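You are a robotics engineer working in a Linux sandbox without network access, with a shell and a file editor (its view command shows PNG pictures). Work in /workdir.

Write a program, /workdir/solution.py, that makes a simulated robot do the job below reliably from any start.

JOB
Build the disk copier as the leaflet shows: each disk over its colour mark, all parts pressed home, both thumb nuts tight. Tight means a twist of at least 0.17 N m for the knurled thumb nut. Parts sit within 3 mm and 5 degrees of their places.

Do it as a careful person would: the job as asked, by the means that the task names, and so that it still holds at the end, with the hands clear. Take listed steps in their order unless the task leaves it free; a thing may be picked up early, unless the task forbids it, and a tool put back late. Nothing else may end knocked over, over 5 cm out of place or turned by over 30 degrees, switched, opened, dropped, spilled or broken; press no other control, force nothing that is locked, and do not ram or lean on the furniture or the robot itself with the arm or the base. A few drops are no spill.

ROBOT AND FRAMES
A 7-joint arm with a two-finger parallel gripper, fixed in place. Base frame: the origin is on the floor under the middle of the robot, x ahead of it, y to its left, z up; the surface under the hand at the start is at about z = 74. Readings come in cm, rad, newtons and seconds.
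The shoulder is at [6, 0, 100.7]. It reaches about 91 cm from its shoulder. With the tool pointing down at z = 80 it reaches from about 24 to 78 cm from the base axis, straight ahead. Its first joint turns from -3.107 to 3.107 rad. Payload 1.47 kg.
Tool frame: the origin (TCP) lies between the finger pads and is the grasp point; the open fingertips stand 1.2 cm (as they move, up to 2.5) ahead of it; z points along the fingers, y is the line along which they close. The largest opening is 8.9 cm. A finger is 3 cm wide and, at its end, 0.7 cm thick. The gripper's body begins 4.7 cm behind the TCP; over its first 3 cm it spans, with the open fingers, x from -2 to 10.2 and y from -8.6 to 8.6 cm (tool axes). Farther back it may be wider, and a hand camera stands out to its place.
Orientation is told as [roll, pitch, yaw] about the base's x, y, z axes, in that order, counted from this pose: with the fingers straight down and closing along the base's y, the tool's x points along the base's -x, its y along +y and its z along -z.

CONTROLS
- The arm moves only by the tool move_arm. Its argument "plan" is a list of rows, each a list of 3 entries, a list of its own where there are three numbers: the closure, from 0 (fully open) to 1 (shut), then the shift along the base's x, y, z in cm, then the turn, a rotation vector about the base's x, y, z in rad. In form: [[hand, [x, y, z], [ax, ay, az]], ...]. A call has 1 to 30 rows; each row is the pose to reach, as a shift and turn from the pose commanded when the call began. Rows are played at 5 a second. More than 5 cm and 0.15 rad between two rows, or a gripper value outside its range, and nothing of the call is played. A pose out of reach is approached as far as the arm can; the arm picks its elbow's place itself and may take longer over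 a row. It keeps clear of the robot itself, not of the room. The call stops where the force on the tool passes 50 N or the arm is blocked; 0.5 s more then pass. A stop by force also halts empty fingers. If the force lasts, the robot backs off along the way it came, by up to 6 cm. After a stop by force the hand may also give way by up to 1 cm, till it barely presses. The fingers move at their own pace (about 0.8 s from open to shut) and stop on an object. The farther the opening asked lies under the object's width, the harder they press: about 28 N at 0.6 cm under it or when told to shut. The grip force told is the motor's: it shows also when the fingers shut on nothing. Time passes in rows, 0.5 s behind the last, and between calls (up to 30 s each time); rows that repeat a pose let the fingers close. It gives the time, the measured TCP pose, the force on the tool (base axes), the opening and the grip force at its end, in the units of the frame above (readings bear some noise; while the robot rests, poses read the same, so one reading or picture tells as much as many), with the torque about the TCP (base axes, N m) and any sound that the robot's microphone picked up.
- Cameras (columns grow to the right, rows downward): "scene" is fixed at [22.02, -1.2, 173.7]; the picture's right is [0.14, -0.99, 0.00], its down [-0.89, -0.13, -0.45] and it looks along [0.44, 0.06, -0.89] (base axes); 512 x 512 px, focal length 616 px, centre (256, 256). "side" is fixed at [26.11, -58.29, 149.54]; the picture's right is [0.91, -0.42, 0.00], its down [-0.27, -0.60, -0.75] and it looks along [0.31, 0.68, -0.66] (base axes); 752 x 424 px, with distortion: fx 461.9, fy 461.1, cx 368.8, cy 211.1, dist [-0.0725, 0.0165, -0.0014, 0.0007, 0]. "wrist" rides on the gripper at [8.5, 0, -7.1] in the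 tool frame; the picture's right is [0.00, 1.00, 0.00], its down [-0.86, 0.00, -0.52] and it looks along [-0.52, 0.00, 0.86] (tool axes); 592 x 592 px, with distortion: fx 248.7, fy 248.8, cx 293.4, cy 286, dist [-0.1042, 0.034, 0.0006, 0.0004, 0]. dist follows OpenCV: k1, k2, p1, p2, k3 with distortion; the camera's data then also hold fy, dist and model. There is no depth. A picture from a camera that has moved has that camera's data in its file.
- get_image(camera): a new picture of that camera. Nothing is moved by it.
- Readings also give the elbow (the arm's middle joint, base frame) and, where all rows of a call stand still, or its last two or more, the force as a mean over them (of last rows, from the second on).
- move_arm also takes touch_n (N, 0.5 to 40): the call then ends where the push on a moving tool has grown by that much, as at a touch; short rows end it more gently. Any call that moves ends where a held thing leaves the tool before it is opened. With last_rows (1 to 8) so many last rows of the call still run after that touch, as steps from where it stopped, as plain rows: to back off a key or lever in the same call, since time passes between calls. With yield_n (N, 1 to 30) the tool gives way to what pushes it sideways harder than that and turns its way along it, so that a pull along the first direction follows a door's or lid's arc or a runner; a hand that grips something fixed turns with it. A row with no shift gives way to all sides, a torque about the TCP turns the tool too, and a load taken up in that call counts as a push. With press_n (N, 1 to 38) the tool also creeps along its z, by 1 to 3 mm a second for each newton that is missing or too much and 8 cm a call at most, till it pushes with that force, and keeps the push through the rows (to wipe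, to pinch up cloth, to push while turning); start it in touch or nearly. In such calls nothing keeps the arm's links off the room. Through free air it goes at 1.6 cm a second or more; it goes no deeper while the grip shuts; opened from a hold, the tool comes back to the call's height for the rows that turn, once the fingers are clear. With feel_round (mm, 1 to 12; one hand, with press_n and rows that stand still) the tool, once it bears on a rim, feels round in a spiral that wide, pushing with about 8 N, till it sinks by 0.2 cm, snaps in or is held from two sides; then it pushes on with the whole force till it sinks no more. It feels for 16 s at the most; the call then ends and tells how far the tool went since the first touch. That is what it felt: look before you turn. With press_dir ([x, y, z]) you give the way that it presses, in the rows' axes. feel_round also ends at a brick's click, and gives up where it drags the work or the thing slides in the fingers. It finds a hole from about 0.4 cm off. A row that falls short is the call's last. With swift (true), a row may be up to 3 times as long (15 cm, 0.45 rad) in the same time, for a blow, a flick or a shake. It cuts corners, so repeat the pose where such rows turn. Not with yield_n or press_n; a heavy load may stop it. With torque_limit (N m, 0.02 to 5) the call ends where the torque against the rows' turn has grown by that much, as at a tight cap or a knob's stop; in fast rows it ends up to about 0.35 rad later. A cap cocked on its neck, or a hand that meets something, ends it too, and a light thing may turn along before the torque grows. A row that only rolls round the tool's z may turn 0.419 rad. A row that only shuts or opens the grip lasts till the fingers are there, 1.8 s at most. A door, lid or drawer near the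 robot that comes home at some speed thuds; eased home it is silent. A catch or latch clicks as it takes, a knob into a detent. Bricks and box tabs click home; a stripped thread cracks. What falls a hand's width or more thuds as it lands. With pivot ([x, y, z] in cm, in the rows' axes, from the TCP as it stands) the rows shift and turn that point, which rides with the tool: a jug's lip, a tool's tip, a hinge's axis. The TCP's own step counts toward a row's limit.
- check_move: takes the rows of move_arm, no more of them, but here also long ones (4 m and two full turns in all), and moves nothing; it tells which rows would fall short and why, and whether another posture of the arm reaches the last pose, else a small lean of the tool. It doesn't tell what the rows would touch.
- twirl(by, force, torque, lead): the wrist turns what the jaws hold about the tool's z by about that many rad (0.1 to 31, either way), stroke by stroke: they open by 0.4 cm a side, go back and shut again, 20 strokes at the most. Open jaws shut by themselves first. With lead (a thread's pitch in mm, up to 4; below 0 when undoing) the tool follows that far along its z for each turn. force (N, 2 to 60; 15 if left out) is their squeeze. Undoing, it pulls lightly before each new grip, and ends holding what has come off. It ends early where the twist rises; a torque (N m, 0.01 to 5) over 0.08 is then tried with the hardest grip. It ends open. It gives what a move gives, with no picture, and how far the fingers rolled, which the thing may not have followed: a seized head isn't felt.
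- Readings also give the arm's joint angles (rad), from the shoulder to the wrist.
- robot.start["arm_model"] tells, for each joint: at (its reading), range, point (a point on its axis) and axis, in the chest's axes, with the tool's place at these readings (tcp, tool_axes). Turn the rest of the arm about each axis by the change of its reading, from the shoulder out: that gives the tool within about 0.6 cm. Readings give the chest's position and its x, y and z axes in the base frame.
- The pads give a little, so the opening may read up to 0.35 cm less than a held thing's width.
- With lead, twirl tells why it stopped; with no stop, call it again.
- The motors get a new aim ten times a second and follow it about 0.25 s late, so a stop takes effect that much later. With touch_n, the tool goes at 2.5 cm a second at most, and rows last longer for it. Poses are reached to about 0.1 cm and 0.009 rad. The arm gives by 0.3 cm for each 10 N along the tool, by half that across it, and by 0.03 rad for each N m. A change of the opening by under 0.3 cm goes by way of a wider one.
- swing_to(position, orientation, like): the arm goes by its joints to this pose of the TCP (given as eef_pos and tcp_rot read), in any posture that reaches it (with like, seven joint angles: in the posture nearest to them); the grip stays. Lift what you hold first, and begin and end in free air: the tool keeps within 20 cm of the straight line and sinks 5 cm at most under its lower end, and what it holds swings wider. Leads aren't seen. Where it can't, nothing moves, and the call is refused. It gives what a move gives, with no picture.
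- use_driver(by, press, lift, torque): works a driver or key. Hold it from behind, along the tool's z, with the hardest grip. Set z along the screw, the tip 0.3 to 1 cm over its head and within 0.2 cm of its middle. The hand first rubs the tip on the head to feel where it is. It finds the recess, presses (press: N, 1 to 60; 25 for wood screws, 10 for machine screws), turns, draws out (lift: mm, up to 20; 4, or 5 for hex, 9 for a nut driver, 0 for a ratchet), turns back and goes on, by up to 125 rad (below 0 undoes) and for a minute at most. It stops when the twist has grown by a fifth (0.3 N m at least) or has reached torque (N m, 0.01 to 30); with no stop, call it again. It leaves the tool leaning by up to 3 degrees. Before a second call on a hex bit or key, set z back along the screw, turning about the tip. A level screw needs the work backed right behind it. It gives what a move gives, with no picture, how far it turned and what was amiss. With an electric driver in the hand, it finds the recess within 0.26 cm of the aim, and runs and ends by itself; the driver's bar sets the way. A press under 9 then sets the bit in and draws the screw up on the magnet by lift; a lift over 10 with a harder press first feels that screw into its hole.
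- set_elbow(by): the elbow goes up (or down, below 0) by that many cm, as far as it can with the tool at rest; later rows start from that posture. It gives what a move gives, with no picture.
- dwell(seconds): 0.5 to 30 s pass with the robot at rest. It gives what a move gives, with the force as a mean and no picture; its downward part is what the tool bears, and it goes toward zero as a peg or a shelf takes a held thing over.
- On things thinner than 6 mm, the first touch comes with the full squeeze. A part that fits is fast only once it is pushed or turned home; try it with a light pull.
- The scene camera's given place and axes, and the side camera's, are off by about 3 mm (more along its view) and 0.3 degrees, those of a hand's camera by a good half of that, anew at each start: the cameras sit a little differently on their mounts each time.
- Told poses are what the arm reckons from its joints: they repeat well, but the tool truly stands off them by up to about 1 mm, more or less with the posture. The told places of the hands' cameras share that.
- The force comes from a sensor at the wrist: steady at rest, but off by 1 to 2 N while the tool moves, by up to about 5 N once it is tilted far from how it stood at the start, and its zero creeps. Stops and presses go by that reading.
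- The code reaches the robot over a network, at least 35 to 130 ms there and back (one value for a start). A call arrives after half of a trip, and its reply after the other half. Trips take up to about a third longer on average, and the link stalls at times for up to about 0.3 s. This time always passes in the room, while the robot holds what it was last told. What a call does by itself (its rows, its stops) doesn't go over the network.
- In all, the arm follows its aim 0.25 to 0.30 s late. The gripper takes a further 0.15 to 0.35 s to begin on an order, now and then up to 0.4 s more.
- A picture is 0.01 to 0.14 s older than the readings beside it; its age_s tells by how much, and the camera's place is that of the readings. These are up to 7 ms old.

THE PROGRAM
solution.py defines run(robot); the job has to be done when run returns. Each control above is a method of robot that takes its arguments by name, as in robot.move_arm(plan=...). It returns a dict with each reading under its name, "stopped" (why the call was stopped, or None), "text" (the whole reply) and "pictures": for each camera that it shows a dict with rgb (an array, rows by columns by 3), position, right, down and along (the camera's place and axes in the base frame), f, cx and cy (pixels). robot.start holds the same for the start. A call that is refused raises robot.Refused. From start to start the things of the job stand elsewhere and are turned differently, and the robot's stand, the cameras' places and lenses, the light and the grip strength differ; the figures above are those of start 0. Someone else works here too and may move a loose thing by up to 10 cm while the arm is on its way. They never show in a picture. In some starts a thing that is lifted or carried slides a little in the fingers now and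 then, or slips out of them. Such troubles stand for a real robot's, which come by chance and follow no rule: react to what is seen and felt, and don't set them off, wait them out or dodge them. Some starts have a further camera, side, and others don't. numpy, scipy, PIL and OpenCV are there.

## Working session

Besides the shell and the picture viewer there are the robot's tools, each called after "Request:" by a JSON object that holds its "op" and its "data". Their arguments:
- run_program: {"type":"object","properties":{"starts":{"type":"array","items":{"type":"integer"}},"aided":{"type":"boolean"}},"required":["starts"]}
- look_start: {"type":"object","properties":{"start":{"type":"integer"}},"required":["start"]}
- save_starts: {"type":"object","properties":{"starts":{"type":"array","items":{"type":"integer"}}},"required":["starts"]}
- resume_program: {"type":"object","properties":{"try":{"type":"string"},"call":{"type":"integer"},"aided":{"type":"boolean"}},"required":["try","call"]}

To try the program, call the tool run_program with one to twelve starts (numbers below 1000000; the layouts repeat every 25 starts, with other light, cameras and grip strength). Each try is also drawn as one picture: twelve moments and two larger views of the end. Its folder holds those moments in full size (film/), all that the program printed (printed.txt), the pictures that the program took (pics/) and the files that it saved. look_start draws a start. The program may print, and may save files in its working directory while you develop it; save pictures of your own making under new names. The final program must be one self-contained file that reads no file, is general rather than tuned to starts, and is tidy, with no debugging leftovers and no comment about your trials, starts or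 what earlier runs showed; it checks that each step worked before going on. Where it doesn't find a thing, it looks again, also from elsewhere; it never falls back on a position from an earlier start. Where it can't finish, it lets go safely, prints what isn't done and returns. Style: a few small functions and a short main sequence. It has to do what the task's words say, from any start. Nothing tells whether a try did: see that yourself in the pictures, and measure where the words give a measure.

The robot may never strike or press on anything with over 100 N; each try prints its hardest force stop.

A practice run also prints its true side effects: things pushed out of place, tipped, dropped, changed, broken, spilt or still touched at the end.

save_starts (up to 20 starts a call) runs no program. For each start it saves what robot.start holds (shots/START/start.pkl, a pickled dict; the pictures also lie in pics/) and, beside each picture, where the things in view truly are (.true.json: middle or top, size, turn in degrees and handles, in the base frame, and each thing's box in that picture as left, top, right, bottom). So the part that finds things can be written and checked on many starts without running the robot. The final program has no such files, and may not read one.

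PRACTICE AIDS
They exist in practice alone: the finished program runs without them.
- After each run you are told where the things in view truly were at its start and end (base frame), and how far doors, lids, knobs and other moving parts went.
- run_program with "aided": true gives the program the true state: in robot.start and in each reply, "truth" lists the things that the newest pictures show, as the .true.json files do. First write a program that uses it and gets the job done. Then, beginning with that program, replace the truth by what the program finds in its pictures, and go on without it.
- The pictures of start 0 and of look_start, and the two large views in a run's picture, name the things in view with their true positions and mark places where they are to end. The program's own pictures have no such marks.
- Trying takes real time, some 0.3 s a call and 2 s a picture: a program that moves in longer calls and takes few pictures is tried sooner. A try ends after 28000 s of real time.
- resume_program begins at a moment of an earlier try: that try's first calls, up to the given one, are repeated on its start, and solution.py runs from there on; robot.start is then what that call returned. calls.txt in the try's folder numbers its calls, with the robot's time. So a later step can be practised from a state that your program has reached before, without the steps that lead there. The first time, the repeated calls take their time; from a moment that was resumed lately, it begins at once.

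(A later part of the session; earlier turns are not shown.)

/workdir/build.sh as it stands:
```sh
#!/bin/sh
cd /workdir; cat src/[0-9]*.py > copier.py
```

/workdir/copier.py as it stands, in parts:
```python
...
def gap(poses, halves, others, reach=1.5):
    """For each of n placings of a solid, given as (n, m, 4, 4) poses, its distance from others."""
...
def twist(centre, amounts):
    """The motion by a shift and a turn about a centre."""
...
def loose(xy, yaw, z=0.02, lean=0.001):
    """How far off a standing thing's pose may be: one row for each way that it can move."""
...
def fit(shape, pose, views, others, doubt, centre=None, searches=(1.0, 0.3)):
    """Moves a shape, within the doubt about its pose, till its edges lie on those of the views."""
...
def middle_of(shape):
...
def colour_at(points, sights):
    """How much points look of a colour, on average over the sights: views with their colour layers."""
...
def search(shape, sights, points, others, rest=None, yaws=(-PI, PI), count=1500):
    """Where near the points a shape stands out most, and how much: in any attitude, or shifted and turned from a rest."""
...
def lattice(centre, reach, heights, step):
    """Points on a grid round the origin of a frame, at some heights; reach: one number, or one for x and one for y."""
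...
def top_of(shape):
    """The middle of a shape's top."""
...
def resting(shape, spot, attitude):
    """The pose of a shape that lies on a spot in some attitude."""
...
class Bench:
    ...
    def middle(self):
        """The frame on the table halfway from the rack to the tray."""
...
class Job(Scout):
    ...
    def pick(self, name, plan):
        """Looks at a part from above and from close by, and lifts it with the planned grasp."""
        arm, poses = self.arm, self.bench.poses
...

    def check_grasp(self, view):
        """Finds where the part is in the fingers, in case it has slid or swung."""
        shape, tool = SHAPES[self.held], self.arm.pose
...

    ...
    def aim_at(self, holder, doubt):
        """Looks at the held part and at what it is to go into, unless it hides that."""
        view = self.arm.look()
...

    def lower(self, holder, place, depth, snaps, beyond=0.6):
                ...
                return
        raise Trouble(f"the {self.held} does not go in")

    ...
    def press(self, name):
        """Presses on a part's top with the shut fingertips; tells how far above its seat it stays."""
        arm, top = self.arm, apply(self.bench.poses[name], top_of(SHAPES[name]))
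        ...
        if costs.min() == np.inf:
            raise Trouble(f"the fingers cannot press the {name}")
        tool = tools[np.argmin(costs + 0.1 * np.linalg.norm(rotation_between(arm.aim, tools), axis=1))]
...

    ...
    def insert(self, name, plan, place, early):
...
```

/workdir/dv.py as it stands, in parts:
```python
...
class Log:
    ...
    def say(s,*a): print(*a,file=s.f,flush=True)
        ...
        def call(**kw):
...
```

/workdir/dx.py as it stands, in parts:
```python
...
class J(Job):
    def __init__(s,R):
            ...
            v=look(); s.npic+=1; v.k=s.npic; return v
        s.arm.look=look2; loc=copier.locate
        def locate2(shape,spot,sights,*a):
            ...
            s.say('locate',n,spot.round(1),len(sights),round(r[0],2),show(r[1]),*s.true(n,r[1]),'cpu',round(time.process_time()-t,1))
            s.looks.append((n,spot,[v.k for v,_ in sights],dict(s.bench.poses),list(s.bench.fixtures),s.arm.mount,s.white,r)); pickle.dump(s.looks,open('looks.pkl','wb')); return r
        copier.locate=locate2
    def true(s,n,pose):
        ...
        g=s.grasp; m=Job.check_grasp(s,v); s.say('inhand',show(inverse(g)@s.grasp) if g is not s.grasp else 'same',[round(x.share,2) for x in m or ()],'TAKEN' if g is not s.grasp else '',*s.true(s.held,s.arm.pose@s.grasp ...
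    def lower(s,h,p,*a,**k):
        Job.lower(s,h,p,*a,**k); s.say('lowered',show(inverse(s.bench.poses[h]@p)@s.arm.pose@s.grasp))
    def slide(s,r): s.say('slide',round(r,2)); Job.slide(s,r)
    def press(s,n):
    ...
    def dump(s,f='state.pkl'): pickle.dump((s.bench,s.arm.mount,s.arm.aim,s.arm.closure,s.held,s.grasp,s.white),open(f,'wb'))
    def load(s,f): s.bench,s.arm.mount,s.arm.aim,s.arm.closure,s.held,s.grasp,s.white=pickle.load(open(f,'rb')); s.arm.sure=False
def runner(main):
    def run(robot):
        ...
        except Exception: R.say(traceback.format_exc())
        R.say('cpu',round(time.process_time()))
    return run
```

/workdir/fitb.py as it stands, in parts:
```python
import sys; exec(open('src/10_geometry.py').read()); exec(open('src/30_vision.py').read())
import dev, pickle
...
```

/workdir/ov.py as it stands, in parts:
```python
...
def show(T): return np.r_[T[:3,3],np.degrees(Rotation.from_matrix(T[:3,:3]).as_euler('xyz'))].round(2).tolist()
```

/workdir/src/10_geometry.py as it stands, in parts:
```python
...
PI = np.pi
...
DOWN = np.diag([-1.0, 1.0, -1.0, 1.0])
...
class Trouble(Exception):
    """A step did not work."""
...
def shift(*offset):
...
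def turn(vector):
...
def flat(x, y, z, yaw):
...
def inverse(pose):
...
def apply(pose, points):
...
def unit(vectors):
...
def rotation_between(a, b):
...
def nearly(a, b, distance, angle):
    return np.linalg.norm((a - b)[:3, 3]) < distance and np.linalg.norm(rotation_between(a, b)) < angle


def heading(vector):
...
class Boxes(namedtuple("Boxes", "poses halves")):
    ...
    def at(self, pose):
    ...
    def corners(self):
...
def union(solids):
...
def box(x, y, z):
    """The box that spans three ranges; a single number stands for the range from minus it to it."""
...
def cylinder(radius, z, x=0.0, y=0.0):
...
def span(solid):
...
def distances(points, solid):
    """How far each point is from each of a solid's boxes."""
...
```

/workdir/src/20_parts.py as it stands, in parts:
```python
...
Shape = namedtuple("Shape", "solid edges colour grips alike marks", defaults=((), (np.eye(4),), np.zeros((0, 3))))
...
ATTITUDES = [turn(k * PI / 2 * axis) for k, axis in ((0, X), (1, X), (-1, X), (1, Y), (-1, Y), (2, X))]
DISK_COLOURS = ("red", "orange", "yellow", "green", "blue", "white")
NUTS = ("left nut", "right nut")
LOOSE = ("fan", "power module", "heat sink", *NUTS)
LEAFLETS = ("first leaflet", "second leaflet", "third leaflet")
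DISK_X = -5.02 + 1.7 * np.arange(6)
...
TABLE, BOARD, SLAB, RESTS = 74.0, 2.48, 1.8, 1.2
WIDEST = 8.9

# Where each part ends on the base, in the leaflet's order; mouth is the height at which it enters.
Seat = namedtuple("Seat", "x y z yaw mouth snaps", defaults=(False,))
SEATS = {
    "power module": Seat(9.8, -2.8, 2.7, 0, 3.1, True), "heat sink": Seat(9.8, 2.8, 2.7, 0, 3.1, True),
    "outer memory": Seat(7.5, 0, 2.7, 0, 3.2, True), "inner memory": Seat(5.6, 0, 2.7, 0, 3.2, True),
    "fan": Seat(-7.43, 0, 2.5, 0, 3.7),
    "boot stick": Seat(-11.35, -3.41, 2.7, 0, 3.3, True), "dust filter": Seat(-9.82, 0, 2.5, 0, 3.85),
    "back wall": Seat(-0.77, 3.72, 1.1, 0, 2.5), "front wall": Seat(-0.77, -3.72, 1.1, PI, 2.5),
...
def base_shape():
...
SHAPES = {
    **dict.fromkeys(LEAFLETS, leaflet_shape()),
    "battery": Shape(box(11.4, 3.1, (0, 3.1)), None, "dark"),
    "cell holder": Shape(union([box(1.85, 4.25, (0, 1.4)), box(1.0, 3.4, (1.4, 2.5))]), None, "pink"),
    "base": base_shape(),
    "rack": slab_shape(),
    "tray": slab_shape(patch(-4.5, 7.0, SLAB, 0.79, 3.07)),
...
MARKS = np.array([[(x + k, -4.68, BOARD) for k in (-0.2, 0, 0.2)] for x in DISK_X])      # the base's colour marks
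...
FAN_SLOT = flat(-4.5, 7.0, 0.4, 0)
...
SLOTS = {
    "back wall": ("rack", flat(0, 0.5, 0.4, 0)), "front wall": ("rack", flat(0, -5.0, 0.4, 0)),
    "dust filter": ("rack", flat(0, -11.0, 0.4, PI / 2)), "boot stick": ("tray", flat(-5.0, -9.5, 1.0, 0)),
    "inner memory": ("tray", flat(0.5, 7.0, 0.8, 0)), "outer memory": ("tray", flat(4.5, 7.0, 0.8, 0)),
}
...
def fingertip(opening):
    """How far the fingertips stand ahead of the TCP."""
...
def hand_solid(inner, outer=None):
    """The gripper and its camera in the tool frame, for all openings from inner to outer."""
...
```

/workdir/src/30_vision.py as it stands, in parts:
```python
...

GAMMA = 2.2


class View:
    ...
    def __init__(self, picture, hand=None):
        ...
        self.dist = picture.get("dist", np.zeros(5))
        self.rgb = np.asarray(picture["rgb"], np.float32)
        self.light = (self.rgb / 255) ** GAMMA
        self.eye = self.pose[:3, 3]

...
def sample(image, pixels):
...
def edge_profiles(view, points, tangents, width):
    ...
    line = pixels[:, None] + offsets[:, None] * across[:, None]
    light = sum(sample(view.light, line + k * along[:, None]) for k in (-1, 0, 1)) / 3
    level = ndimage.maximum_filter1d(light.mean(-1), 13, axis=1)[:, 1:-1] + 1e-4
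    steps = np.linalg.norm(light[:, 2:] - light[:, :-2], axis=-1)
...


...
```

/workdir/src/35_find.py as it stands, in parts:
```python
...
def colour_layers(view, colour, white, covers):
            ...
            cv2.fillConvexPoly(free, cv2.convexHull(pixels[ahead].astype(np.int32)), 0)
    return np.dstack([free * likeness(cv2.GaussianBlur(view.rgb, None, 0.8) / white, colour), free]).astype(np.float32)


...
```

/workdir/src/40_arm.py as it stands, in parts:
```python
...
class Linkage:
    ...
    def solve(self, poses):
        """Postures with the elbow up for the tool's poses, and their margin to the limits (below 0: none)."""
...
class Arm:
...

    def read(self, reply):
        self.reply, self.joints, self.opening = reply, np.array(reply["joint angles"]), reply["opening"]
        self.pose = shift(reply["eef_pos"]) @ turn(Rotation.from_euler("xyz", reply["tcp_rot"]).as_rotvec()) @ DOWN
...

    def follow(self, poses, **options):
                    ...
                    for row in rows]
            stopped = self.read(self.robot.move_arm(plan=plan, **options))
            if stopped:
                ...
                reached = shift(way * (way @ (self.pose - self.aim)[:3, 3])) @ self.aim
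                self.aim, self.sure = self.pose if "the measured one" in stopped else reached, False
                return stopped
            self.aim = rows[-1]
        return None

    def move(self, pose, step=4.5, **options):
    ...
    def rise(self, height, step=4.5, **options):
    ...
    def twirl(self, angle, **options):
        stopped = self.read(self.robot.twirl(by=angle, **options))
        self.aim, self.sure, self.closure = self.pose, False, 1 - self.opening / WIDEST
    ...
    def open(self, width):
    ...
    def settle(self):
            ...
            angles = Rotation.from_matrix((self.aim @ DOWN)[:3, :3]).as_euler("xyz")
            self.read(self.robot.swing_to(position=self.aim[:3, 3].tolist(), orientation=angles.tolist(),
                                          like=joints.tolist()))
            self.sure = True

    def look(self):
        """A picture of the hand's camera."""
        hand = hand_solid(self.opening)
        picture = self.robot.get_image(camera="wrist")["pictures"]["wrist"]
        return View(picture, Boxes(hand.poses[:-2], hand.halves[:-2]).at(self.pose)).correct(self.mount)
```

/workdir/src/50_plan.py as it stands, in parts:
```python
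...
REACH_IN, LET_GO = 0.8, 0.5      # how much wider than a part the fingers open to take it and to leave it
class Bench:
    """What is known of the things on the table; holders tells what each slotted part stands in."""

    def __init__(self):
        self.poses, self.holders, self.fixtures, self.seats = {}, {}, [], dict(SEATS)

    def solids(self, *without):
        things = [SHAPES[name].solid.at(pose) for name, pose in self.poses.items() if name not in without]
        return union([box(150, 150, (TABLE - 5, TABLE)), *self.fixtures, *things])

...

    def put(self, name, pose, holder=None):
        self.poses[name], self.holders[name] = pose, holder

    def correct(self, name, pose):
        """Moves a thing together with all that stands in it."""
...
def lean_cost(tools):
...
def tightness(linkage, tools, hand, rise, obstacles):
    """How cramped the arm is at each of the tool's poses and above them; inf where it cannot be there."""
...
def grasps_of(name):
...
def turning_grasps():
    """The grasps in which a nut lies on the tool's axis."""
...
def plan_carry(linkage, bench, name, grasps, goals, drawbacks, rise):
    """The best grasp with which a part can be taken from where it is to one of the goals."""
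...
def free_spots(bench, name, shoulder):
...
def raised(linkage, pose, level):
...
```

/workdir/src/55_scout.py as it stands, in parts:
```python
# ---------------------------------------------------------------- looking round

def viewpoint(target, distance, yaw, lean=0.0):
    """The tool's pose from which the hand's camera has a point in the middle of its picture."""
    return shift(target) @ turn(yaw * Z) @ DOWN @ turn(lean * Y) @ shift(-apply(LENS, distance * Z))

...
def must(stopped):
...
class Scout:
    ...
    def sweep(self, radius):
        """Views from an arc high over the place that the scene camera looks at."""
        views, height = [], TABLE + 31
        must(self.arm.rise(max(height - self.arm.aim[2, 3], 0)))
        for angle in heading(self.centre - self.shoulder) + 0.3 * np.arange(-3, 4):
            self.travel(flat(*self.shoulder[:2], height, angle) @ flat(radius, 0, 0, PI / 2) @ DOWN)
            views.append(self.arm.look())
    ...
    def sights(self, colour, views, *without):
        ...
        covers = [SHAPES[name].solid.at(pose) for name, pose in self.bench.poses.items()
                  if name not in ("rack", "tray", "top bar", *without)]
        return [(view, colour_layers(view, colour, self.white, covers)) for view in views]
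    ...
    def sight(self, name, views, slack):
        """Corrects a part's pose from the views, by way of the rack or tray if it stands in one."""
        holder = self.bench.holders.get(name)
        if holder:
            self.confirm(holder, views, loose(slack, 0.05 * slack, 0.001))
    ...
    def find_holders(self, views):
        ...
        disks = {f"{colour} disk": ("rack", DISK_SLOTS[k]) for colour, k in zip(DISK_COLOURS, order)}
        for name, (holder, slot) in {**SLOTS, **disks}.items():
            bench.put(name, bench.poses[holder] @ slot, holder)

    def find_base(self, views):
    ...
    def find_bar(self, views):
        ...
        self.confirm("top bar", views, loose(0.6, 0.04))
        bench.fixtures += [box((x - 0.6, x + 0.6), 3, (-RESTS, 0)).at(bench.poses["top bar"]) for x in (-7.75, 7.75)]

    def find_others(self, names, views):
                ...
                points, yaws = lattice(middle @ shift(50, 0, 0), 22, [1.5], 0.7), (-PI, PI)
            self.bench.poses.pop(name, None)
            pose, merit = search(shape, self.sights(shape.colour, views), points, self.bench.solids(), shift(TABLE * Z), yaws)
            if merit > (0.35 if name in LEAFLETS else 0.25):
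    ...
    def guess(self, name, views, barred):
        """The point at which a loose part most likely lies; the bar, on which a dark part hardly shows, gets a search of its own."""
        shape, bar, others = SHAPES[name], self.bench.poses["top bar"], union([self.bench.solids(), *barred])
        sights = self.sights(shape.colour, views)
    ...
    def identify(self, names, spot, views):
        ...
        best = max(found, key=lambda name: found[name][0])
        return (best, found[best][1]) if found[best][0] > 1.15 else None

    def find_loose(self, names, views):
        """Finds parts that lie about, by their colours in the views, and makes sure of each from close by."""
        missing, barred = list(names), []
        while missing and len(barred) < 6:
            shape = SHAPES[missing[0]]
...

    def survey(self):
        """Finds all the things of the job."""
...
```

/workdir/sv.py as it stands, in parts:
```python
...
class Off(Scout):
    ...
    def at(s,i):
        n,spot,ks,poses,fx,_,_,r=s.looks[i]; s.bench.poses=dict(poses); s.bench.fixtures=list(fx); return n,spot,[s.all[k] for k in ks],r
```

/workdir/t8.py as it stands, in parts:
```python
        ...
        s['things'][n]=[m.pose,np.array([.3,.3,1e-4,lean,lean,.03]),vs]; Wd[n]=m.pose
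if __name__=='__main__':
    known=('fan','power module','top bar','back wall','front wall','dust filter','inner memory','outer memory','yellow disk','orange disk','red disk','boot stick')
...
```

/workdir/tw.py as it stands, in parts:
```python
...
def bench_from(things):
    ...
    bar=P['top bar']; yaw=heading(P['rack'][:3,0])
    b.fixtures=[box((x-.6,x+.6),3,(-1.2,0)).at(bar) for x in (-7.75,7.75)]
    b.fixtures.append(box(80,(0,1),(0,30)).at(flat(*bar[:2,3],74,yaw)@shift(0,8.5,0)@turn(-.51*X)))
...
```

View /workdir/v/a.png

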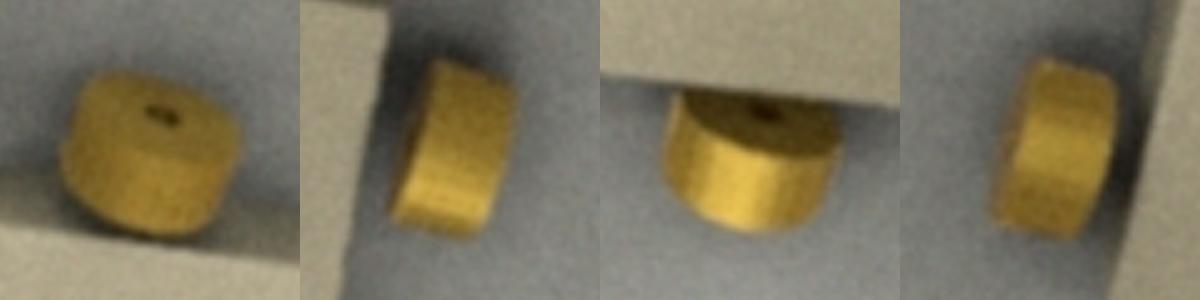

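```bash
cd /workdir && cp -r src src_old_$(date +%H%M) && python - <<'E'
p='src/40_arm.py'; s=open(p).read()
s=s.replace('''    def read(self, reply):
''','''    def call(self, control, **arguments):
        try:
            return getattr(self.robot, control)(**arguments)
        except self.robot.Refused as refusal:
            raise Trouble(f"the robot refused: {refusal}") from refusal

    def read(self, reply):
''')
s=s.replace('self.read(self.robot.move_arm(plan=plan, **options))','self.read(self.call("move_arm", plan=plan, **options))')
s=s.replace('''"the measured one" in stopped else reached, False
''','''"the measured one" in stopped else reached, False
                if "left the tool" in stopped:
                    raise Trouble("it slipped out of the fingers")
''')
s=s.replace('self.read(self.robot.twirl(by=angle, **options))','self.read(self.call("twirl", by=angle, **options))')
s=s.replace('''            self.read(self.robot.swing_to(position=self.aim[:3, 3].tolist(), orientation=angles.tolist(),
                                          like=joints.tolist()))
''','''            self.read(self.call("swing_to", position=self.aim[:3, 3].tolist(), orientation=angles.tolist(),
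                                like=joints.tolist()))
''')
s=s.replace('self.robot.get_image(camera="wrist")','self.call("get_image", camera="wrist")')
open(p,'w').write(s)

p='src/55_scout.py'; s=open(p).read()
a=s.index('    def survey(self):')
s=s[:a]+'''    def find_parts(self, views):
        """Finds anew the loose parts that are not yet fitted; the fan may stand in a slot of the tray."""
        bench, slot = self.bench, self.bench.poses["tray"] @ FAN_SLOT
        names = [name for name in LOOSE if not bench.fitted(name)]
        bench.forget(*names)
        if "fan" in names and colour_at(lattice(slot, (0, 2), (3, 4, 5), 1), self.sights("black", views)).mean() > 0.55:
            bench.put("fan", slot, "tray")
        self.find_loose([name for name in names if name not in bench.poses], views)

    def read_marks(self, views):
        order, clearness = self.colour_order(views, apply(self.bench.poses["base"], MARKS), "base")
        if clearness < 0.3:
            raise Trouble("the colour marks do not show")
        for colour, k in zip(DISK_COLOURS, order):
            self.bench.seats[f"{colour} disk"] = SEATS[f"{colour} disk"]._replace(x=DISK_X[k])

    def survey(self, radius):
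        """Finds all the things of the job."""
        self.arm.open(WIDEST)
        self.travel(raised(self.linkage, self.arm.aim, TABLE + HIGH))
        self.bench = Bench()
        views = self.sweep(radius)
        for find in (self.find_holders, self.find_base, self.find_bar):
            find(views)
        self.find_others(LEAFLETS, views)
        close = self.calibrate()
        self.read_marks(close)
        views = [view.correct(self.arm.mount) for view in views + close] + self.overview()
        for name in ("tray", "rack", "top bar"):
            self.confirm(name, views, loose(0.3, 0.02, 0.001))
        self.find_others(("battery", "cell holder"), views)
        self.find_parts(views)

    def get_bearings(self):
        """Surveys the bench, and again from elsewhere if something is not found."""
        for radius in (56, 50, 61):
            try:
                return self.survey(radius)
            except Trouble as trouble:
                print(f"Looking again: {trouble}.")
        raise Trouble("the things of the job were not all found")

    def find_moved(self, name, views):
        """Makes sure of a large thing's pose, and looks for it round about if it is not there."""
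        shape, was = SHAPES[name], self.bench.poses[name]
        if self.refit(name, views, loose(0.5, 0.03, 0.001)).share < 0.35:
            inside = [other for other, holder in self.bench.holders.items() if holder == name]
            points = lattice(was, 14, [2 * shape.solid.halves[0, 2]], 1.0)
            sights, others = self.sights(shape.colour, views, name, *inside), self.bench.solids(name, *inside)
            self.bench.correct(name, search(shape, sights, points, others, was, (-0.8, 0.8))[0])
        self.confirm(name, views, loose(0.6, 0.04, 0.001))

    def stands_at(self, name, pose, holder):
        """Looks from several sides whether a part is at a pose, or near it, and notes it there if so."""
        self.bench.put(name, pose, holder)
        views = self.look_round(apply(pose, top_of(SHAPES[name])), 22, (0.8, 2.4, 3.9, 5.5), name)
        match = self.refit(name, views, loose(0.15, 0.02, 0.4, 0.02))
        if match.share > 0.45:
            self.bench.put(name, match.pose, holder)
        else:
            self.bench.forget(name)
        return match.share > 0.45

    def look_again(self, name):
        """Finds out where things are now, and a part that has given trouble above all."""
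        bench, views = self.bench, self.overview()
        for large in ("base", "tray", "rack"):
            self.find_moved(large, views)
        places = [(bench.seat(name), "base")] + ([] if name in LOOSE else [bench.home(name)])
        found = any(self.stands_at(name, *place) for place in places)
        self.find_parts(views)
        if not found and name not in LOOSE:
            self.find_loose([name], views)


'''
s=s.replace('''        views, height = [], TABLE + 31
        must(self.arm.rise(max(height - self.arm.aim[2, 3], 0)))
''','''        views = []
''').replace("flat(*self.shoulder[:2], height, angle)","flat(*self.shoulder[:2], TABLE + HIGH, angle)")
s=s.replace('''# ---------------------------------------------------------------- looking round
''','''# ---------------------------------------------------------------- looking round

HIGH = 31      # a height of the tool over the table at which it clears all that stands there

''')
s=s.replace("missing, barred = list(names), []\n        while missing and len(barred) < 6:","missing, barred = list(names), [cylinder(24, (TABLE - 5, TABLE + HIGH))]\n        while missing and len(barred) < 7:")
s=s.replace("found[best][0] > 1.15","found[best][0] > 1.25")
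s=s.replace("            self.bench.poses.pop(name, None)\n","")
s=s.replace('''        for name, (holder, slot) in {**SLOTS, **disks}.items():
            bench.put(name, bench.poses[holder] @ slot, holder)
''','''        bench.slots.update({**SLOTS, **disks})
        for name in bench.slots:
            bench.put(name, *bench.home(name))
''')
s=s.replace('''        bench.fixtures += [box((x - 0.6, x + 0.6), 3, (-RESTS, 0)).at(bench.poses["top bar"]) for x in (-7.75, 7.75)]
''','''        bench.put("bar rests", bench.poses["top bar"])
        bench.slots["top bar"] = ("bar rests", np.eye(4))
''')
s=s.replace('if name not in ("rack", "tray", "top bar", *without)]','if name not in ("rack", "tray", "top bar", "bar rests", *without)]')
open(p,'w').write(s)

p='src/20_parts.py'; s=open(p).read()
s=s.replace('''    "base": base_shape(),
''','''    "bar rests": Shape(union(box((x - 0.6, x + 0.6), 3, (-RESTS, 0)) for x in (-7.75, 7.75)), None, "beige"),
    "base": base_shape(),
''')
s=s.replace("WIDEST = 8.9\n","WIDEST = 8.9\nPITCH = 0.08\n")
open(p,'w').write(s)

p='src/50_plan.py'; s=open(p).read()
s=s.replace('''holders tells what each slotted part stands in."""''','''holders tells what each part stands in, slots where it came from."""''')
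s=s.replace("self.poses, self.holders, self.fixtures, self.seats = {}, {}, [], dict(SEATS)","self.poses, self.holders, self.slots, self.seats = {}, {}, {}, dict(SEATS)")
s=s.replace("*self.fixtures, *things","*things")
s=s.replace('''    def put(self, name, pose, holder=None):
        self.poses[name], self.holders[name] = pose, holder
''','''    def home(self, name):
        holder, slot = self.slots[name]
        return self.poses[holder] @ slot, holder

    def fitted(self, name):
        return self.holders.get(name) == "base"

    def put(self, name, pose, holder=None):
        self.poses[name], self.holders[name] = pose, holder

    def forget(self, *names):
        for name in names:
            self.poses.pop(name, None)
            self.holders.pop(name, None)

    def neighbours(self, name, reach):
        """The loose parts within reach of a part, nearest first."""
        solid = SHAPES[name].solid.at(self.poses[name])
        gaps = {other: distances(SHAPES[other].solid.at(self.poses[other]).corners(), solid).min()
                for other in LOOSE if other != name and not self.fitted(other)}
        return sorted((other for other in gaps if gaps[other] < reach), key=gaps.get)
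''')
open(p,'w').write(s)
E
cat > src/60_job.py <<'E'
# ---------------------------------------------------------------- handling

NUDGES = [(r * np.cos(a), r * np.sin(a)) for r, a in zip(0.1 * np.sqrt(np.arange(14)), 2.4 * np.arange(14))]
Goal = namedtuple("Goal", "holder place depth")      # a pose in a holder's frame, at the bottom of a slot that deep


class Handler(Scout):
    """Takes parts, carries them and leaves them."""

    def __init__(self, robot):
        super().__init__(robot)
        self.origin, self.width = None, 0      # where the held part came from, and the opening that holds it
        self.missed = []      # tool poses in which the fingers did not get a part

    def plan(self, name, grasps, goals, drawbacks, rise):
        """The best way to carry a part; it shuns grasps that have failed."""
        for missed in self.missed:
            tool = inverse(self.bench.poses[name]) @ missed
            grasps = [(width, tools, hold + 3 * nearly(tools, tool, 1.5, 0.4)) for width, tools, hold in grasps]
        return plan_carry(self.linkage, self.bench, name, grasps, goals, drawbacks, rise)

    def pick(self, name, plan):
        """Looks at a part from above and from close by, and lifts it with the planned grasp."""
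        arm, poses = self.arm, self.bench.poses
        self.travel(self.overhead(poses[name] @ plan.tool))
        arm.open(plan.width + REACH_IN)
        far = arm.look()
        self.sight(name, [far], 0.3)
        grip = poses[name] @ plan.tool
        self.travel(shift(0, 0, span(SHAPES[name].solid.at(poses[name]))[1] + 1 - apply(grip, 2.6 * Z)[2]) @ grip)
        self.sight(name, [far, arm.look()], 0.15)
        grip = poses[name] @ plan.tool
        if not arm.move(grip, 1.0, touch_n=6):
            arm.open(0)
        if arm.closure < 1 or abs(arm.opening - plan.width) > 0.4:
            self.missed.append(grip)
            raise Trouble(f"the fingers did not get the {name}")
        error = inverse(grip) @ arm.pose
        tool = plan.tool @ shift(error[:3, 3] * (1, 0, 1)) @ turn(rotation_between(np.eye(4), error) * Y)
        self.held, self.grasp, self.width = name, inverse(tool), arm.opening
        self.origin, self.bench.holders[name] = (poses[name], self.bench.holders[name]), None
        must(arm.rise(2.5, 0.8))

    def check_grasp(self, view):
        """Finds where the part is in the fingers, in case it has slid or swung."""
        shape, tool = SHAPES[self.held], self.arm.pose
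        side, closing, along = tool[:3, :3].T
        ways = np.array([[*0.04 * closing, 0, 0, 0], [*0.04 * side, 0, 0, 0], [0, 0, 0.04, *0.005 * along],
                         [0, 0, 0.6, 0, 0, 0], [*0.3 * side, 0, 0, 0], [0, 0, 0, *0.1 * closing]])
        still, slid, swung = (fit(shape, tool @ self.grasp, [view], self.bench.solids(self.held), ways[:count],
                                  apply(tool, 1.5 * Z)) for count in (3, 4, 6))
        if swung.share > max(1.35 * still.share, 1.35 * slid.share, 0.5):
            self.grasp = inverse(tool) @ swung.pose
        elif slid.share > 1.12 * still.share:
            self.slide((slid.pose - tool @ self.grasp)[2, 3])
        return still, slid, swung

    def slide(self, rise):
        self.grasp = inverse(self.arm.pose) @ shift(0, 0, rise) @ self.arm.pose @ self.grasp

    def tool_over(self, goal, height, nudge=(0, 0)):
        return self.bench.poses[goal.holder] @ shift(nudge, height) @ goal.place @ inverse(self.grasp)

    def height_over(self, goal):
        return (self.arm.pose @ self.grasp - self.bench.poses[goal.holder] @ goal.place)[2, 3]

    def aim_at(self, holder, doubt):
        """Looks at the held part and at what it is to go into, unless it hides that."""
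        view = self.arm.look()
        self.check_grasp(view)
        if self.held != "top bar":
            self.confirm(holder, [view], loose(doubt, 0.05 * doubt, 0.001))

    def hover(self, goal):
        """Carries the held part to just above a slot, taking aim on the way."""
        self.travel(self.overhead(self.tool_over(goal, goal.depth)))
        self.aim_at(goal.holder, 0.3)
        self.travel(self.tool_over(goal, goal.depth + 1.5))
        self.aim_at(goal.holder, 0.1)

    def touch(self, goal, nudge):
        """Lets the held part down a little way into a slot; tells whether it met something."""
        self.arm.move(self.tool_over(goal, goal.depth + 1.5, nudge), touch_n=6)
        return self.arm.move(self.tool_over(goal, goal.depth - 0.7, nudge), 0.25, touch_n=4)

    def goes_in(self, goal, nudge, slack, force):
        """Tries once to push the held part down its slot, and takes it back up if it stays higher than the slack."""
        arm, heard = self.arm, self.arm.snaps
        if not self.touch(goal, nudge) and self.height_over(goal) > 1:
            arm.rise(0.7 - self.height_over(goal), 0.4, touch_n=8)
        if self.height_over(goal) < 0.9 and arm.snaps == heard:
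            arm.rise(-self.height_over(goal) - (0.6 if force else 0), 0.15, touch_n=force or 5)
        if arm.snaps > heard or self.height_over(goal) < slack:
            return True
        must(arm.rise(goal.depth + 1.5 - self.height_over(goal), 1.5))
        return False

    def lower(self, goal, force):
        """Puts the held part into a slot, and pushes it on to the bottom with a force; it feels for the way in."""
        self.hover(goal)
        if self.goes_in(goal, (0, 0), 0.2, force):
            return
        if goal.depth > 1 and self.touch(goal, (0, 0.7 * np.sign(goal.place[1, 3] + 0.1))):
            self.slide(goal.depth - self.height_over(goal))
            must(self.arm.rise(1.5))
        for nudge in NUDGES:
            if goal.depth < 1:
                self.aim_at(goal.holder, 0.1)
            if self.goes_in(goal, nudge, np.clip(goal.depth - 0.7, 0.2, 0.9), force):
                return
        raise Trouble(f"the {self.held} does not go in")

    def release(self, pose, holder=None):
        """Leaves the held part at a pose, and lifts the fingers over it."""
        name, self.held = self.held, None
        self.arm.open(self.arm.opening + LET_GO)
        self.bench.put(name, pose, holder)
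        must(self.arm.rise(span(SHAPES[name].solid.at(pose))[1] + 2 - apply(self.arm.aim, 2.6 * Z)[2], 1.5))

    def set_down(self, pose, holder=None):
        """Leaves the held part in a holder's slot, or on what lies under the pose."""
        if holder in ("rack", "tray"):
            place = inverse(self.bench.poses[holder]) @ pose
            self.lower(Goal(holder, place, SLAB - place[2, 3]), 4)
        else:
            self.travel(shift(0, 0, 1.5) @ pose @ inverse(self.grasp))
            self.check_grasp(self.arm.look())
            self.arm.move(shift(0, 0, -0.7) @ pose @ inverse(self.grasp), 0.25, touch_n=3)
        self.release(pose, holder)

    def set_aside(self, name):
        """Stands a part on a free spot, upright if that can be done and else on its side; tells whether it could."""
        shape, spots = SHAPES[name], free_spots(self.bench, name, self.shoulder)
        for attitudes in ([ATTITUDES[0], ATTITUDES[5]] if name in NUTS else ATTITUDES[:1], ATTITUDES[1:5]):
            goals = np.array([resting(shape, spot, turn(k * PI / 4 * Z) @ attitude)
                              for spot in spots for k in range(8) for attitude in attitudes])
            facing_away = (goals[:, :2, 2] * unit((goals[:, :3, 3] - self.shoulder)[:, :2])).sum(1)
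            plan = self.plan(name, grasps_of(name), goals, 3 + 3 * facing_away, 3)
            if plan.cost < np.inf:
                self.pick(name, plan)
                self.set_down(goals[plan.goal])
                if goals[plan.goal, 2, 2] < -0.9:
                    self.bench.poses[name] = goals[plan.goal] @ twist(middle_of(shape), np.r_[0, 0, 0, PI * X])
                self.sight(name, [self.arm.look()], 0.4)
                return True
        return False

    def press(self, name):
        """Presses on a part's top with the shut fingertips; tells how far above its seat it stays."""
        arm, seat = self.arm, self.bench.seat(name)
        tools = np.array([seat @ turn(k * PI / 4 * Z) @ DOWN @ turn(lean * axis)
                          for k in range(8) for axis in (X, Y) for lean in np.arange(-4, 5) * 0.12])
        tips = box(1.5, 0.7, (fingertip(0), fingertip(0))).corners() @ tools[:, :3, :3].swapaxes(1, 2)
        lowest = tips[..., 2:] < tips[..., 2:].min(1, keepdims=True) + 0.01
        tools[:, :3, 3] = apply(seat, top_of(SHAPES[name])) - (tips * lowest).sum(1) / lowest.sum(1)
        costs = tightness(self.linkage, tools, hand_solid(0), 3, self.bench.solids(name)) + lean_cost(tools)
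        if costs.min() == np.inf:
            raise Trouble(f"the fingers cannot press the {name}")
        tool = tools[np.argmin(costs + 0.1 * np.linalg.norm(rotation_between(arm.aim, tools), axis=1))]
        arm.open(0)
        self.travel(shift(0, 0, 2.5) @ tool)
        arm.rise(-3, 0.3, touch_n=4)
        arm.rise(-2.5, 0.15, touch_n=20)
        left = arm.pose[2, 3] - tool[2, 3]
        must(arm.move(shift(0, 0, 2.5) @ tool))
        return left

    def let_go(self):
        """Puts back what the fingers still hold, or else sets it down where it is, and lifts the hand clear."""
        arm = self.arm
        if self.held and arm.opening > self.width - 0.15:
            try:
                self.set_down(*self.origin)
            except Trouble:
                if self.held and arm.opening > self.width - 0.15:
                    arm.rise(TABLE - arm.aim[2, 3], 0.4, touch_n=4)
        if self.held:
            self.bench.forget(self.held)
        self.held = None
        arm.open(arm.opening + LET_GO)
        arm.rise(5, 1.5)
        self.travel(self.overhead(arm.aim))


E
cat > src/70_main.py <<'E'
# ---------------------------------------------------------------- the job

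class Job(Handler):
    """Fits the parts to the base."""

    def plan_fitting(self, name):
        """The plan that takes a part straight to its seat, its place there, and how far above that it is left."""
        seat = self.bench.seats[name]
        choices = [(flat(*seat[:4]) @ alike, early) for alike in SHAPES[name].alike
                   for early in ((0, 1.3) if "disk" in name else (0,))]
        goals = np.array([self.bench.poses["base"] @ shift(0, 0, early) @ place for place, early in choices])
        grasps = turning_grasps() if name in NUTS else grasps_of(name)
        plan = self.plan(name, grasps, goals, [1.5 * early for _, early in choices], seat.mouth - seat.z + 2)
        return plan, *choices[plan.goal or 0]

    def make_way(self, name):
        """Stands a part where it can be taken better, or else one of its neighbours."""
        if not any(self.set_aside(other) for other in [name] * (name in LOOSE) + self.bench.neighbours(name, 10)):
            raise Trouble(f"the fingers cannot get at the {name}")

    def bring(self, name):
        """Takes a part to its seat and leaves it there."""
        seat = self.bench.seats[name]
        for rider in self.bench.neighbours(name, 0.6) * (name == "top bar"):
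            self.make_way(rider)
        for _ in range(4):
            plan, place, early = self.plan_fitting(name)
            if plan.cost < np.inf:
                break
            self.make_way(name)
        else:
            raise Trouble(f"there is no way to carry the {name} to its seat")
        self.pick(name, plan)
        if name in NUTS:
            self.start_thread(seat)
        else:
            force = 0 if early else 12 if seat.snaps else 5
            self.lower(Goal("base", shift(0, 0, early) @ place, seat.mouth - seat.z - early), force)
        self.release(self.bench.poses["base"] @ place, "base")

    def start_thread(self, seat):
        """Sets the held nut on its stud and turns it till it withstands a light pull."""
        arm, places = self.arm, np.array([flat(*seat[:3], k * PI / 6) for k in range(12)])
        wrists = self.linkage.solve(self.bench.poses["base"] @ places @ inverse(self.grasp))[0][:, 6]
        goal = Goal("base", places[np.argmin(abs(wrists + 1.3))], seat.mouth - seat.z)
        self.hover(goal)
        for nudge in NUDGES:
            must(arm.move(self.tool_over(goal, goal.depth + 0.8, nudge)))
            arm.move(self.tool_over(goal, -0.1, nudge), 0.15, touch_n=4)
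            turned = twist((arm.aim @ self.grasp)[:3, 3], np.array([0, 0, -0.1, 0, 0, -2.6])) @ arm.aim
            must(arm.move(turned))
            if arm.rise(0.8, 0.1, touch_n=3):
                return must(arm.move(shift(0, 0, 0.05) @ turned))
        raise Trouble(f"the {self.held} does not take the thread")

    def tighten(self, name):
        """Runs a nut down its stud till the twist rises, and pulls it up well over the twist asked for."""
        arm, seat = self.arm, self.bench.seat(name)
        arm.open(2.4 + REACH_IN)
        for turns in (4, 2, 2, 2, 2):
            tool = flat(*seat[:3, 3] + (0.2 + fingertip(2.4) + PITCH * turns) * Z, heading(-arm.aim[:3, 0])) @ DOWN
            if not nearly(tool, arm.aim, 1.5, 0.2):
                self.travel(shift(0, 0, 3) @ tool)
            must(arm.move(tool, 1.0, touch_n=6))
            if "twist" in (arm.twirl(2 * PI * turns, lead=10 * PITCH, torque=0.22) or ""):
                arm.twirl(2.0, lead=10 * PITCH, torque=0.3)
                return must(arm.rise(3.5, 1.5))
        raise Trouble(f"the {name} does not get tight")

    def stands_proud(self, name):
        """Looks whether a part stands higher than its seat; it is trouble if it is not there at all."""
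        match = self.refit(name, [self.arm.look()], loose(0.05, 0.01, 0.4, 0.005))
        if match.share < 0.35:
            raise Trouble(f"the {name} does not show in its seat")
        return (match.pose - self.bench.seat(name))[2, 3] > 0.3

    def secure(self, name, heard):
        """Makes sure that a part in its seat is home: heard to snap, seen to be down, pressed or screwed tight."""
        if name in NUTS:
            self.tighten(name)
            if self.stands_proud(name):
                raise Trouble(f"the {name} has not gone down")
        elif self.arm.snaps == heard and (self.bench.seats[name].snaps or self.stands_proud(name)):
            if self.press(name) > 0.25 and self.arm.snaps == heard:
                raise Trouble(f"the {name} does not go home")

    def install(self, name):
        """Fits a part; after trouble it lets go, looks where things are and tries again."""
        heard = self.arm.snaps
        for attempt in range(6):
            try:
                if attempt:
                    self.let_go()
                    self.look_again(name)
                if not self.bench.fitted(name):
                    self.bring(name)
                return self.secure(name, heard)
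            except Trouble as trouble:
                print(f"Trouble with the {name}: {trouble}.")
        raise Trouble(f"the {name} could not be fitted")


def run(robot):
    job, undone = Job(robot), list(SEATS)
    try:
        job.get_bearings()
        while undone:
            job.install(undone[0])
            undone.pop(0)
        print("The copier is built, and both nuts are tight.")
    except Trouble as trouble:
        print(f"Stopped, since {trouble}. Not done: {', '.join(undone)}.")
    try:
        job.let_go()
    except Trouble as trouble:
        print(f"The hand is not clear: {trouble}.")
E
python - <<'E'
p='/workdir/src/10_geometry.py'; s=open(p).read()
s=s.replace("    return np.linalg.norm((a - b)[:3, 3]) < distance and np.linalg.norm(rotation_between(a, b)) < angle",
"    return (np.linalg.norm((a - b)[..., :3, 3], axis=-1) < distance) & (np.linalg.norm(rotation_between(a, b), axis=-1) < angle)")
open(p,'w').write(s)
p='/workdir/src/55_scout.py'; s=open(p).read()
s=s.replace('''        holder = self.bench.holders.get(name)
        if holder:''','''        holder = self.bench.holders.get(name)
        if holder in ("rack", "tray"):''')
open(p,'w').write(s)
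E
./build.sh; python -c "import copier"
```

```text
(no output)
```

```bash
cd /workdir && python - <<'E'
p='src/30_vision.py'; s=open(p).read()
s=s.replace('''GAMMA = 2.2
''','''GAMMA = 2.2
LIGHT = (np.arange(256, dtype=np.float32) / 255) ** GAMMA      # the light that each pixel value stands for
''')
s=s.replace('''        self.rgb = np.asarray(picture["rgb"], np.float32)
        self.light = (self.rgb / 255) ** GAMMA
''','''        self.rgb = np.ascontiguousarray(picture["rgb"], np.uint8)
''')
s=s.replace('''    light = sum(sample(view.light, line + k * along[:, None]) for k in (-1, 0, 1)) / 3
''','''    light = sample(cv2.LUT(view.rgb, LIGHT), np.stack([line + k * along[:, None] for k in (-1, 0, 1)], 1)).mean(1)
''')
open(p,'w').write(s)
p='src/35_find.py'; s=open(p).read()
s=s.replace("cv2.GaussianBlur(view.rgb, None, 0.8) / white","cv2.GaussianBlur(np.float32(view.rgb), None, 0.8) / np.float32(white)")
open(p,'w').write(s)
p='src/55_scout.py'; s=open(p).read()
s=s.replace('shape, bar, others = SHAPES[name], self.bench.poses["top bar"]','shape, bar, others = SHAPES[name], self.bench.poses["bar rests"]')
s=s.replace('''        bench.put("bar rests", bench.poses["top bar"])
''','''        bench.put("bar rests", bench.poses["top bar"], "top bar")
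''') if 0 else s
open(p,'w').write(s)
p='src/70_main.py'; s=open(p).read()
a=s.index('        for rider in'); b=s.index('        else:\n            raise Trouble(f"there is no way')
s=s[:a]+'''        for _ in range(6):
            riders = self.bench.neighbours(name, 0.6) if name == "top bar" else []
            plan, place, early = self.plan_fitting(name)
            if plan.cost < np.inf and not riders:
                break
            self.make_way([*riders, name][0])
'''+s[b:]
open(p,'w').write(s)

s=open('dx.py').read()
s=s.replace("list(s.bench.fixtures)","[]")
s=s.replace('''    def lower(s,h,p,*a,**k):
        Job.lower(s,h,p,*a,**k); s.say('lowered',show(inverse(s.bench.poses[h]@p)@s.arm.pose@s.grasp))
''','''    def lower(s,g,*a,**k):
        Job.lower(s,g,*a,**k); s.say('lowered',show(inverse(s.bench.poses[g.holder]@g.place)@s.arm.pose@s.grasp))
    def plan(s,n,*a):
        t=time.process_time(); p=Job.plan(s,n,*a); s.say('PLAN',n,round(p.cost,2),p.width,None if p.tool is None else show(p.tool@DOWN),p.goal,'cpu',round(time.process_time()-t,1)); return p
    def install(s,n):
        s.say('STEP',n,'call',s.R.n); s.dump(f'state_{s.R.n}.pkl'); Job.install(s,n)
    def look_again(s,n):
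        s.say('AGAIN',n,'call',s.R.n); s.dump(f'state_{s.R.n}.pkl'); Job.look_again(s,n)
    def set_aside(s,n): s.say('ASIDE',n); return Job.set_aside(s,n)
    def stands_proud(s,n): s.say('PROUD?'); return Job.stands_proud(s,n)
    def survey(s,r):
        try: Job.survey(s,r)
        finally:
            for n,p in s.bench.poses.items():
                if n not in s.bench.slots or n=='top bar': s.say('AT',n,show(p),*s.true(n,p))
''')
s=s.replace("pickle.dump(s.looks,open('looks.pkl','wb')); return r","pickle.dump(s.looks,open('looks.pkl','wb')); return r")
s=s.replace("        s.arm.look=look2;","        copier.print=lambda *a:(print(*a),s.say('PRINT',*a)); s.arm.look=look2;")
s=s.replace("R.say('cpu',round(time.process_time()))","import resource; R.say('cpu',round(time.process_time()),'MB',resource.getrusage(0).ru_maxrss//1024)")
open('dx.py','w').write(s)
s=open('sv.py').read()
s=s.replace("s.bench.fixtures=list(fx);","s.bench.poses.setdefault('bar rests',poses['top bar']);")
open('sv.py','w').write(s)
s=open('tw.py').read()
a=s.index("    b.fixtures=[")
s=s[:a]+"""    b.put('bar rests',bar); b.slots.update({n:(b.holders[n],inverse(P[b.holders[n]])@P[n]) for n in P if b.holders.get(n)}); b.slots['top bar']=('bar rests',np.eye(4))
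    for n,x in zip(LEAFLETS,(-43,0,43)): b.put(n,flat(*bar[:2,3],74,yaw)@shift(x,8.5,0))
    return b
"""
open('tw.py','w').write(s)
E
cat > solution.py <<'E'
import sys; sys.path.insert(0,'/workdir')
from dx import *
def main(R,say):
    copier.Job=J; copier.run(R)
J.__bases__
run=runner(main)
E
sed -i '/J.__bases__/d' solution.py
./build.sh; /usr/bin/time -v python t27.py 019 215 2>&1 | grep -v "^\s[A-LN-Z]" ; free -m
```

```text
bash: line 229: /usr/bin/time: No such file or directory
               total        used        free      shared  buff/cache   available
Mem:            3984         305        3712          13         182        3679
Swap:              0           0           0
```

```bash
cd /workdir && (cat t27.py; echo "import resource; print(resource.getrusage(0).ru_maxrss//1024)") > /tmp/t.py && cp /tmp/t.py t27m.py && python t27m.py 019 215; cat > t31.py <<'E'
"""offline planning test of the whole sequence"""
from sv import *
from ov import show
import sys,time,pickle,copier
for s in map(int,sys.argv[1:]):
    st=pickle.load(open(f'shots/{s}/start.pkl','rb'))
    j=Job(type('R',(),{'start':st})); j.bench=bench_from(truth(s)); F=j.bench.middle()
    for n,x in zip(NUTS,(-5,5)): j.bench.put(n,F@shift(x,-22,0))
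    def pick(n,p): j.bench.holders[n]=None; j.held=n; j.grasp=inverse(p.tool); print('  pick',n,round(p.cost,2),show(p.tool@DOWN))
    def set_down(p,h=None): j.bench.put(j.held,p); print('  down',show(inverse(F)@p)); j.held=None
    j.pick=pick; j.set_down=set_down; j.sight=lambda *a:0; j.arm.look=lambda:0; j.lower=lambda *a:0; j.start_thread=lambda *a:0
    j.release=lambda p,h:(j.bench.put(j.held,p,h),setattr(j,'held',None))
    print('==',s)
    for n in list(SEATS)[:5]:
        if n not in j.bench.poses: continue
        try: j.bring(n)
        except Trouble as t: print('  TROUBLE',t)
E
time python t31.py 0 9
```

```text
== 215
{'battery': [55.44, -8.58, 0.0, 0.0, 0.0, -178.82], 'cell holder': [36.27, -8.82, 0.0, 0.0, 0.0, 29.04]} 9.7
   fan [-31.5 -58.7  77.1] close looks 0.1 2.9
      fan 1.59 [-31.6, -58.62, 74.01, -0.0, -0.0, -92.01] T [0.0, 0.02, -0.01] yaw 0.0 tilt 0
      power module 0.87 [-33.14, -59.52, 79.06, -171.14, -77.12, 78.71] T [22.91, 8.64, -3.36] yaw 44.3 tilt 90
   power module [-10.  -50.2  75.4] close looks 0.4 5.7
      power module 2.01 [-10.96, -50.47, 75.5, -90.0, 0.0, -56.91] T [0.01, -0.02, -0.0] yaw -0.1 tilt 90
   heat sink [ 14.3 -61.   77. ] close looks 0.1 3.0
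      heat sink 1.6 [14.23, -60.96, 75.83, -0.0, -0.0, -43.41] T [0.07, 0.06, -0.03] yaw -0.6 tilt 0
      left nut 1.21 [14.32, -61.13, 77.5, 69.21, -65.11, -46.8]
   left nut [  0.7 -63.7  76.4] close looks 0.3 10.2
      left nut 2.24 [0.75, -63.75, 75.82, -0.0, 0.0, -89.24]
   right nut [ -4.7 -67.1  74.7] close looks 0.8 10.3
      right nut 2.04 [-4.9, -66.27, 74.93, 43.88, 6.82, -6.23]
268
== 0
  pick power module 5.24 [-0.0, 0.62, 3.68, 0.0, 7.5, 90.0]
  pick heat sink 3.98 [-2.04, 0.59, 1.0, -90.0, 0.0, 105.0]
  down [6.14, -13.01, 1.2, 98.28, 90.0, 0.0]
  pick heat sink 2.3 [-1.95, 0.0, 1.0, 90.0, 0.0, -90.0]
  down [6.14, -13.01, 1.2, 98.28, 90.0, 0.0]
  pick heat sink 2.3 [-1.95, 0.0, 1.0, 90.0, 0.0, -90.0]
  down [6.14, -13.01, 1.2, 98.28, 90.0, 0.0]
  pick heat sink 2.3 [-1.95, 0.0, 1.0, 90.0, 0.0, -90.0]
  down [6.14, -13.01, 1.2, 98.28, 90.0, 0.0]
  pick heat sink 2.3 [-1.95, 0.0, 1.0, 90.0, 0.0, -90.0]
  down [6.14, -13.01, 1.2, 98.28, 90.0, 0.0]
  pick heat sink 2.3 [-1.95, 0.0, 1.0, 90.0, 0.0, -90.0]
  down [6.14, -13.01, 1.2, 98.28, 90.0, 0.0]
  TROUBLE there is no way to carry the heat sink to its seat
  pick outer memory 5.36 [-1.08, 0.0, 3.59, 0.0, -7.5, 0.0]
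  pick inner memory 4.18 [-0.5, 0.0, 3.46, 0.0, 0.0, 0.0]
  pick fan 1.84 [-0.03, 0.0, 5.13, 0.0, -7.5, 0.0]
== 9
  pick power module 3.76 [-0.0, 0.59, 3.48, 0.0, 7.5, 90.0]
  pick heat sink 4.58 [0.0, -0.49, 3.79, 0.0, -15.0, 90.0]
  pick outer memory 4.81 [-1.08, 0.0, 3.59, 0.0, -7.5, 0.0]
  pick inner memory 3.62 [-0.5, 0.0, 3.46, 0.0, 0.0, 0.0]
  TROUBLE the fingers cannot get at the fan/workdir/copier.py:1446: UserWarning: Gimbal lock detected. Setting third angle to zero since it is not possible to uniquely determine all angles.
  self.set_down(goals[plan.goal])

real	0m56.018s
user	1m1.190s
sys	0m3.274s
```

```bash
cd /workdir && cat > t32.py <<'E'
from sv import *
from ov import show
import sys,time,pickle,copier,warnings; warnings.simplefilter('ignore')
def job(s):
    st=pickle.load(open(f'shots/{s}/start.pkl','rb'))
    j=Job(type('R',(),{'start':st})); j.bench=bench_from(truth(s)); return j
if __name__=='__main__':
    j=job(0); F=j.bench.middle(); n='heat sink'; sh=SHAPES[n]
    for k,p in j.bench.poses.items():
        if k not in j.bench.slots: print(k,show(inverse(F)@p),np.linalg.norm((p[:3,3]-j.shoulder)[:2]).round(1))
    j.bench.put(n,F@shift(6.14,-13.01,1.2)@turn(Rotation.from_euler('xyz',[98.28,90,0],degrees=True).as_rotvec()))
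    now=j.bench.poses[n]; print(now[:3,2],now[:3,3]-j.shoulder)
    for w,tools,hold in grasps_of(n):
        ok=np.isfinite(lean_cost(now@tools))&np.isfinite(lean_cost(tools)); t=tools[ok]
        if not len(t): continue
        c=tightness(j.linkage,now@t,hand_solid(w,w+.8),4,j.bench.solids(n)); h=hand_solid(w,w+.8)
        print(w,ok.sum(),np.isfinite(c).sum(),(j.linkage.solve(now@t)[1]>.04).sum(),(gap((now@t)[:,None]@h.poses,h.halves,j.bench.solids(n))>.08).sum())
    for s in (9,5,13,16):
        j=job(s); F=j.bench.middle(); p=j.bench.poses['fan']; print(s,show(inverse(F)@p),show(p),np.linalg.norm((p[:3,3]-j.shoulder)[:2]).round(1),np.degrees(heading(p[:3,3]-j.shoulder)),show(inverse(F)@j.bench.poses['top bar']))
E
python t32.py
```

```text
base [0.5, -0.27, 0.0, 0.0, 0.0, -9.28] 58.0
rack [-22.89, 0.0, 0.0, 0.0, 0.0, -6.28] 60.9
tray [22.89, 0.0, 0.0, 0.0, 0.0, -7.28] 64.2
fan [-4.23, -11.91, 0.0, 0.0, 0.0, -109.28] 46.2
heat sink [-1.18, 14.9, 1.2, -23.72, 90.0, 0.0] 73.0
power module [34.02, 5.06, 0.0, 0.0, 0.0, 154.72] 73.9
bar rests [1.57, 10.59, 1.2, 0.0, 0.0, -8.28] 68.9
first leaflet [-40.24, 23.74, 0.0, 0.0, 0.0, -6.28] 89.3
second leaflet [2.5, 19.04, 0.0, 0.0, 0.0, -6.28] 77.4
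third leaflet [45.25, 14.33, 0.0, 0.0, 0.0, -6.28] 87.8
[-1.  0.  0.] [ 46.106  -3.938 -25.52 ]
2.4 1512 0 0 649
9 [26.41, 19.66, 0.0, 0.0, 0.0, 91.26] [82.0, -27.6, 74.0, 0.0, 0.0, 2.0] 80.8 -19.94556808013045 [-0.35, 7.81, 1.2, 0.0, 0.0, -0.74]
5 [33.55, 18.49, 0.0, 0.0, 0.0, -34.62] [80.9, -44.6, 74.0, 0.0, 0.0, -124.0] 87.2 -30.788144479032503 [0.94, 8.74, 1.2, 0.0, 0.0, 4.38]
13 [26.83, 17.57, 0.0, 0.0, 0.0, 73.99] [78.9, -38.1, 74.0, 0.0, 0.0, -17.0] 82.2 -27.58222073967103 [-0.11, 8.01, 1.2, 0.0, 0.0, 0.99]
16 [38.21, 8.47, 0.0, 0.0, 0.0, -73.37] [79.7, -26.7, 74.0, 0.0, 0.0, -147.0] 78.4 -19.922935057978144 [2.15, 14.16, 1.2, 0.0, 0.0, -17.37]
```

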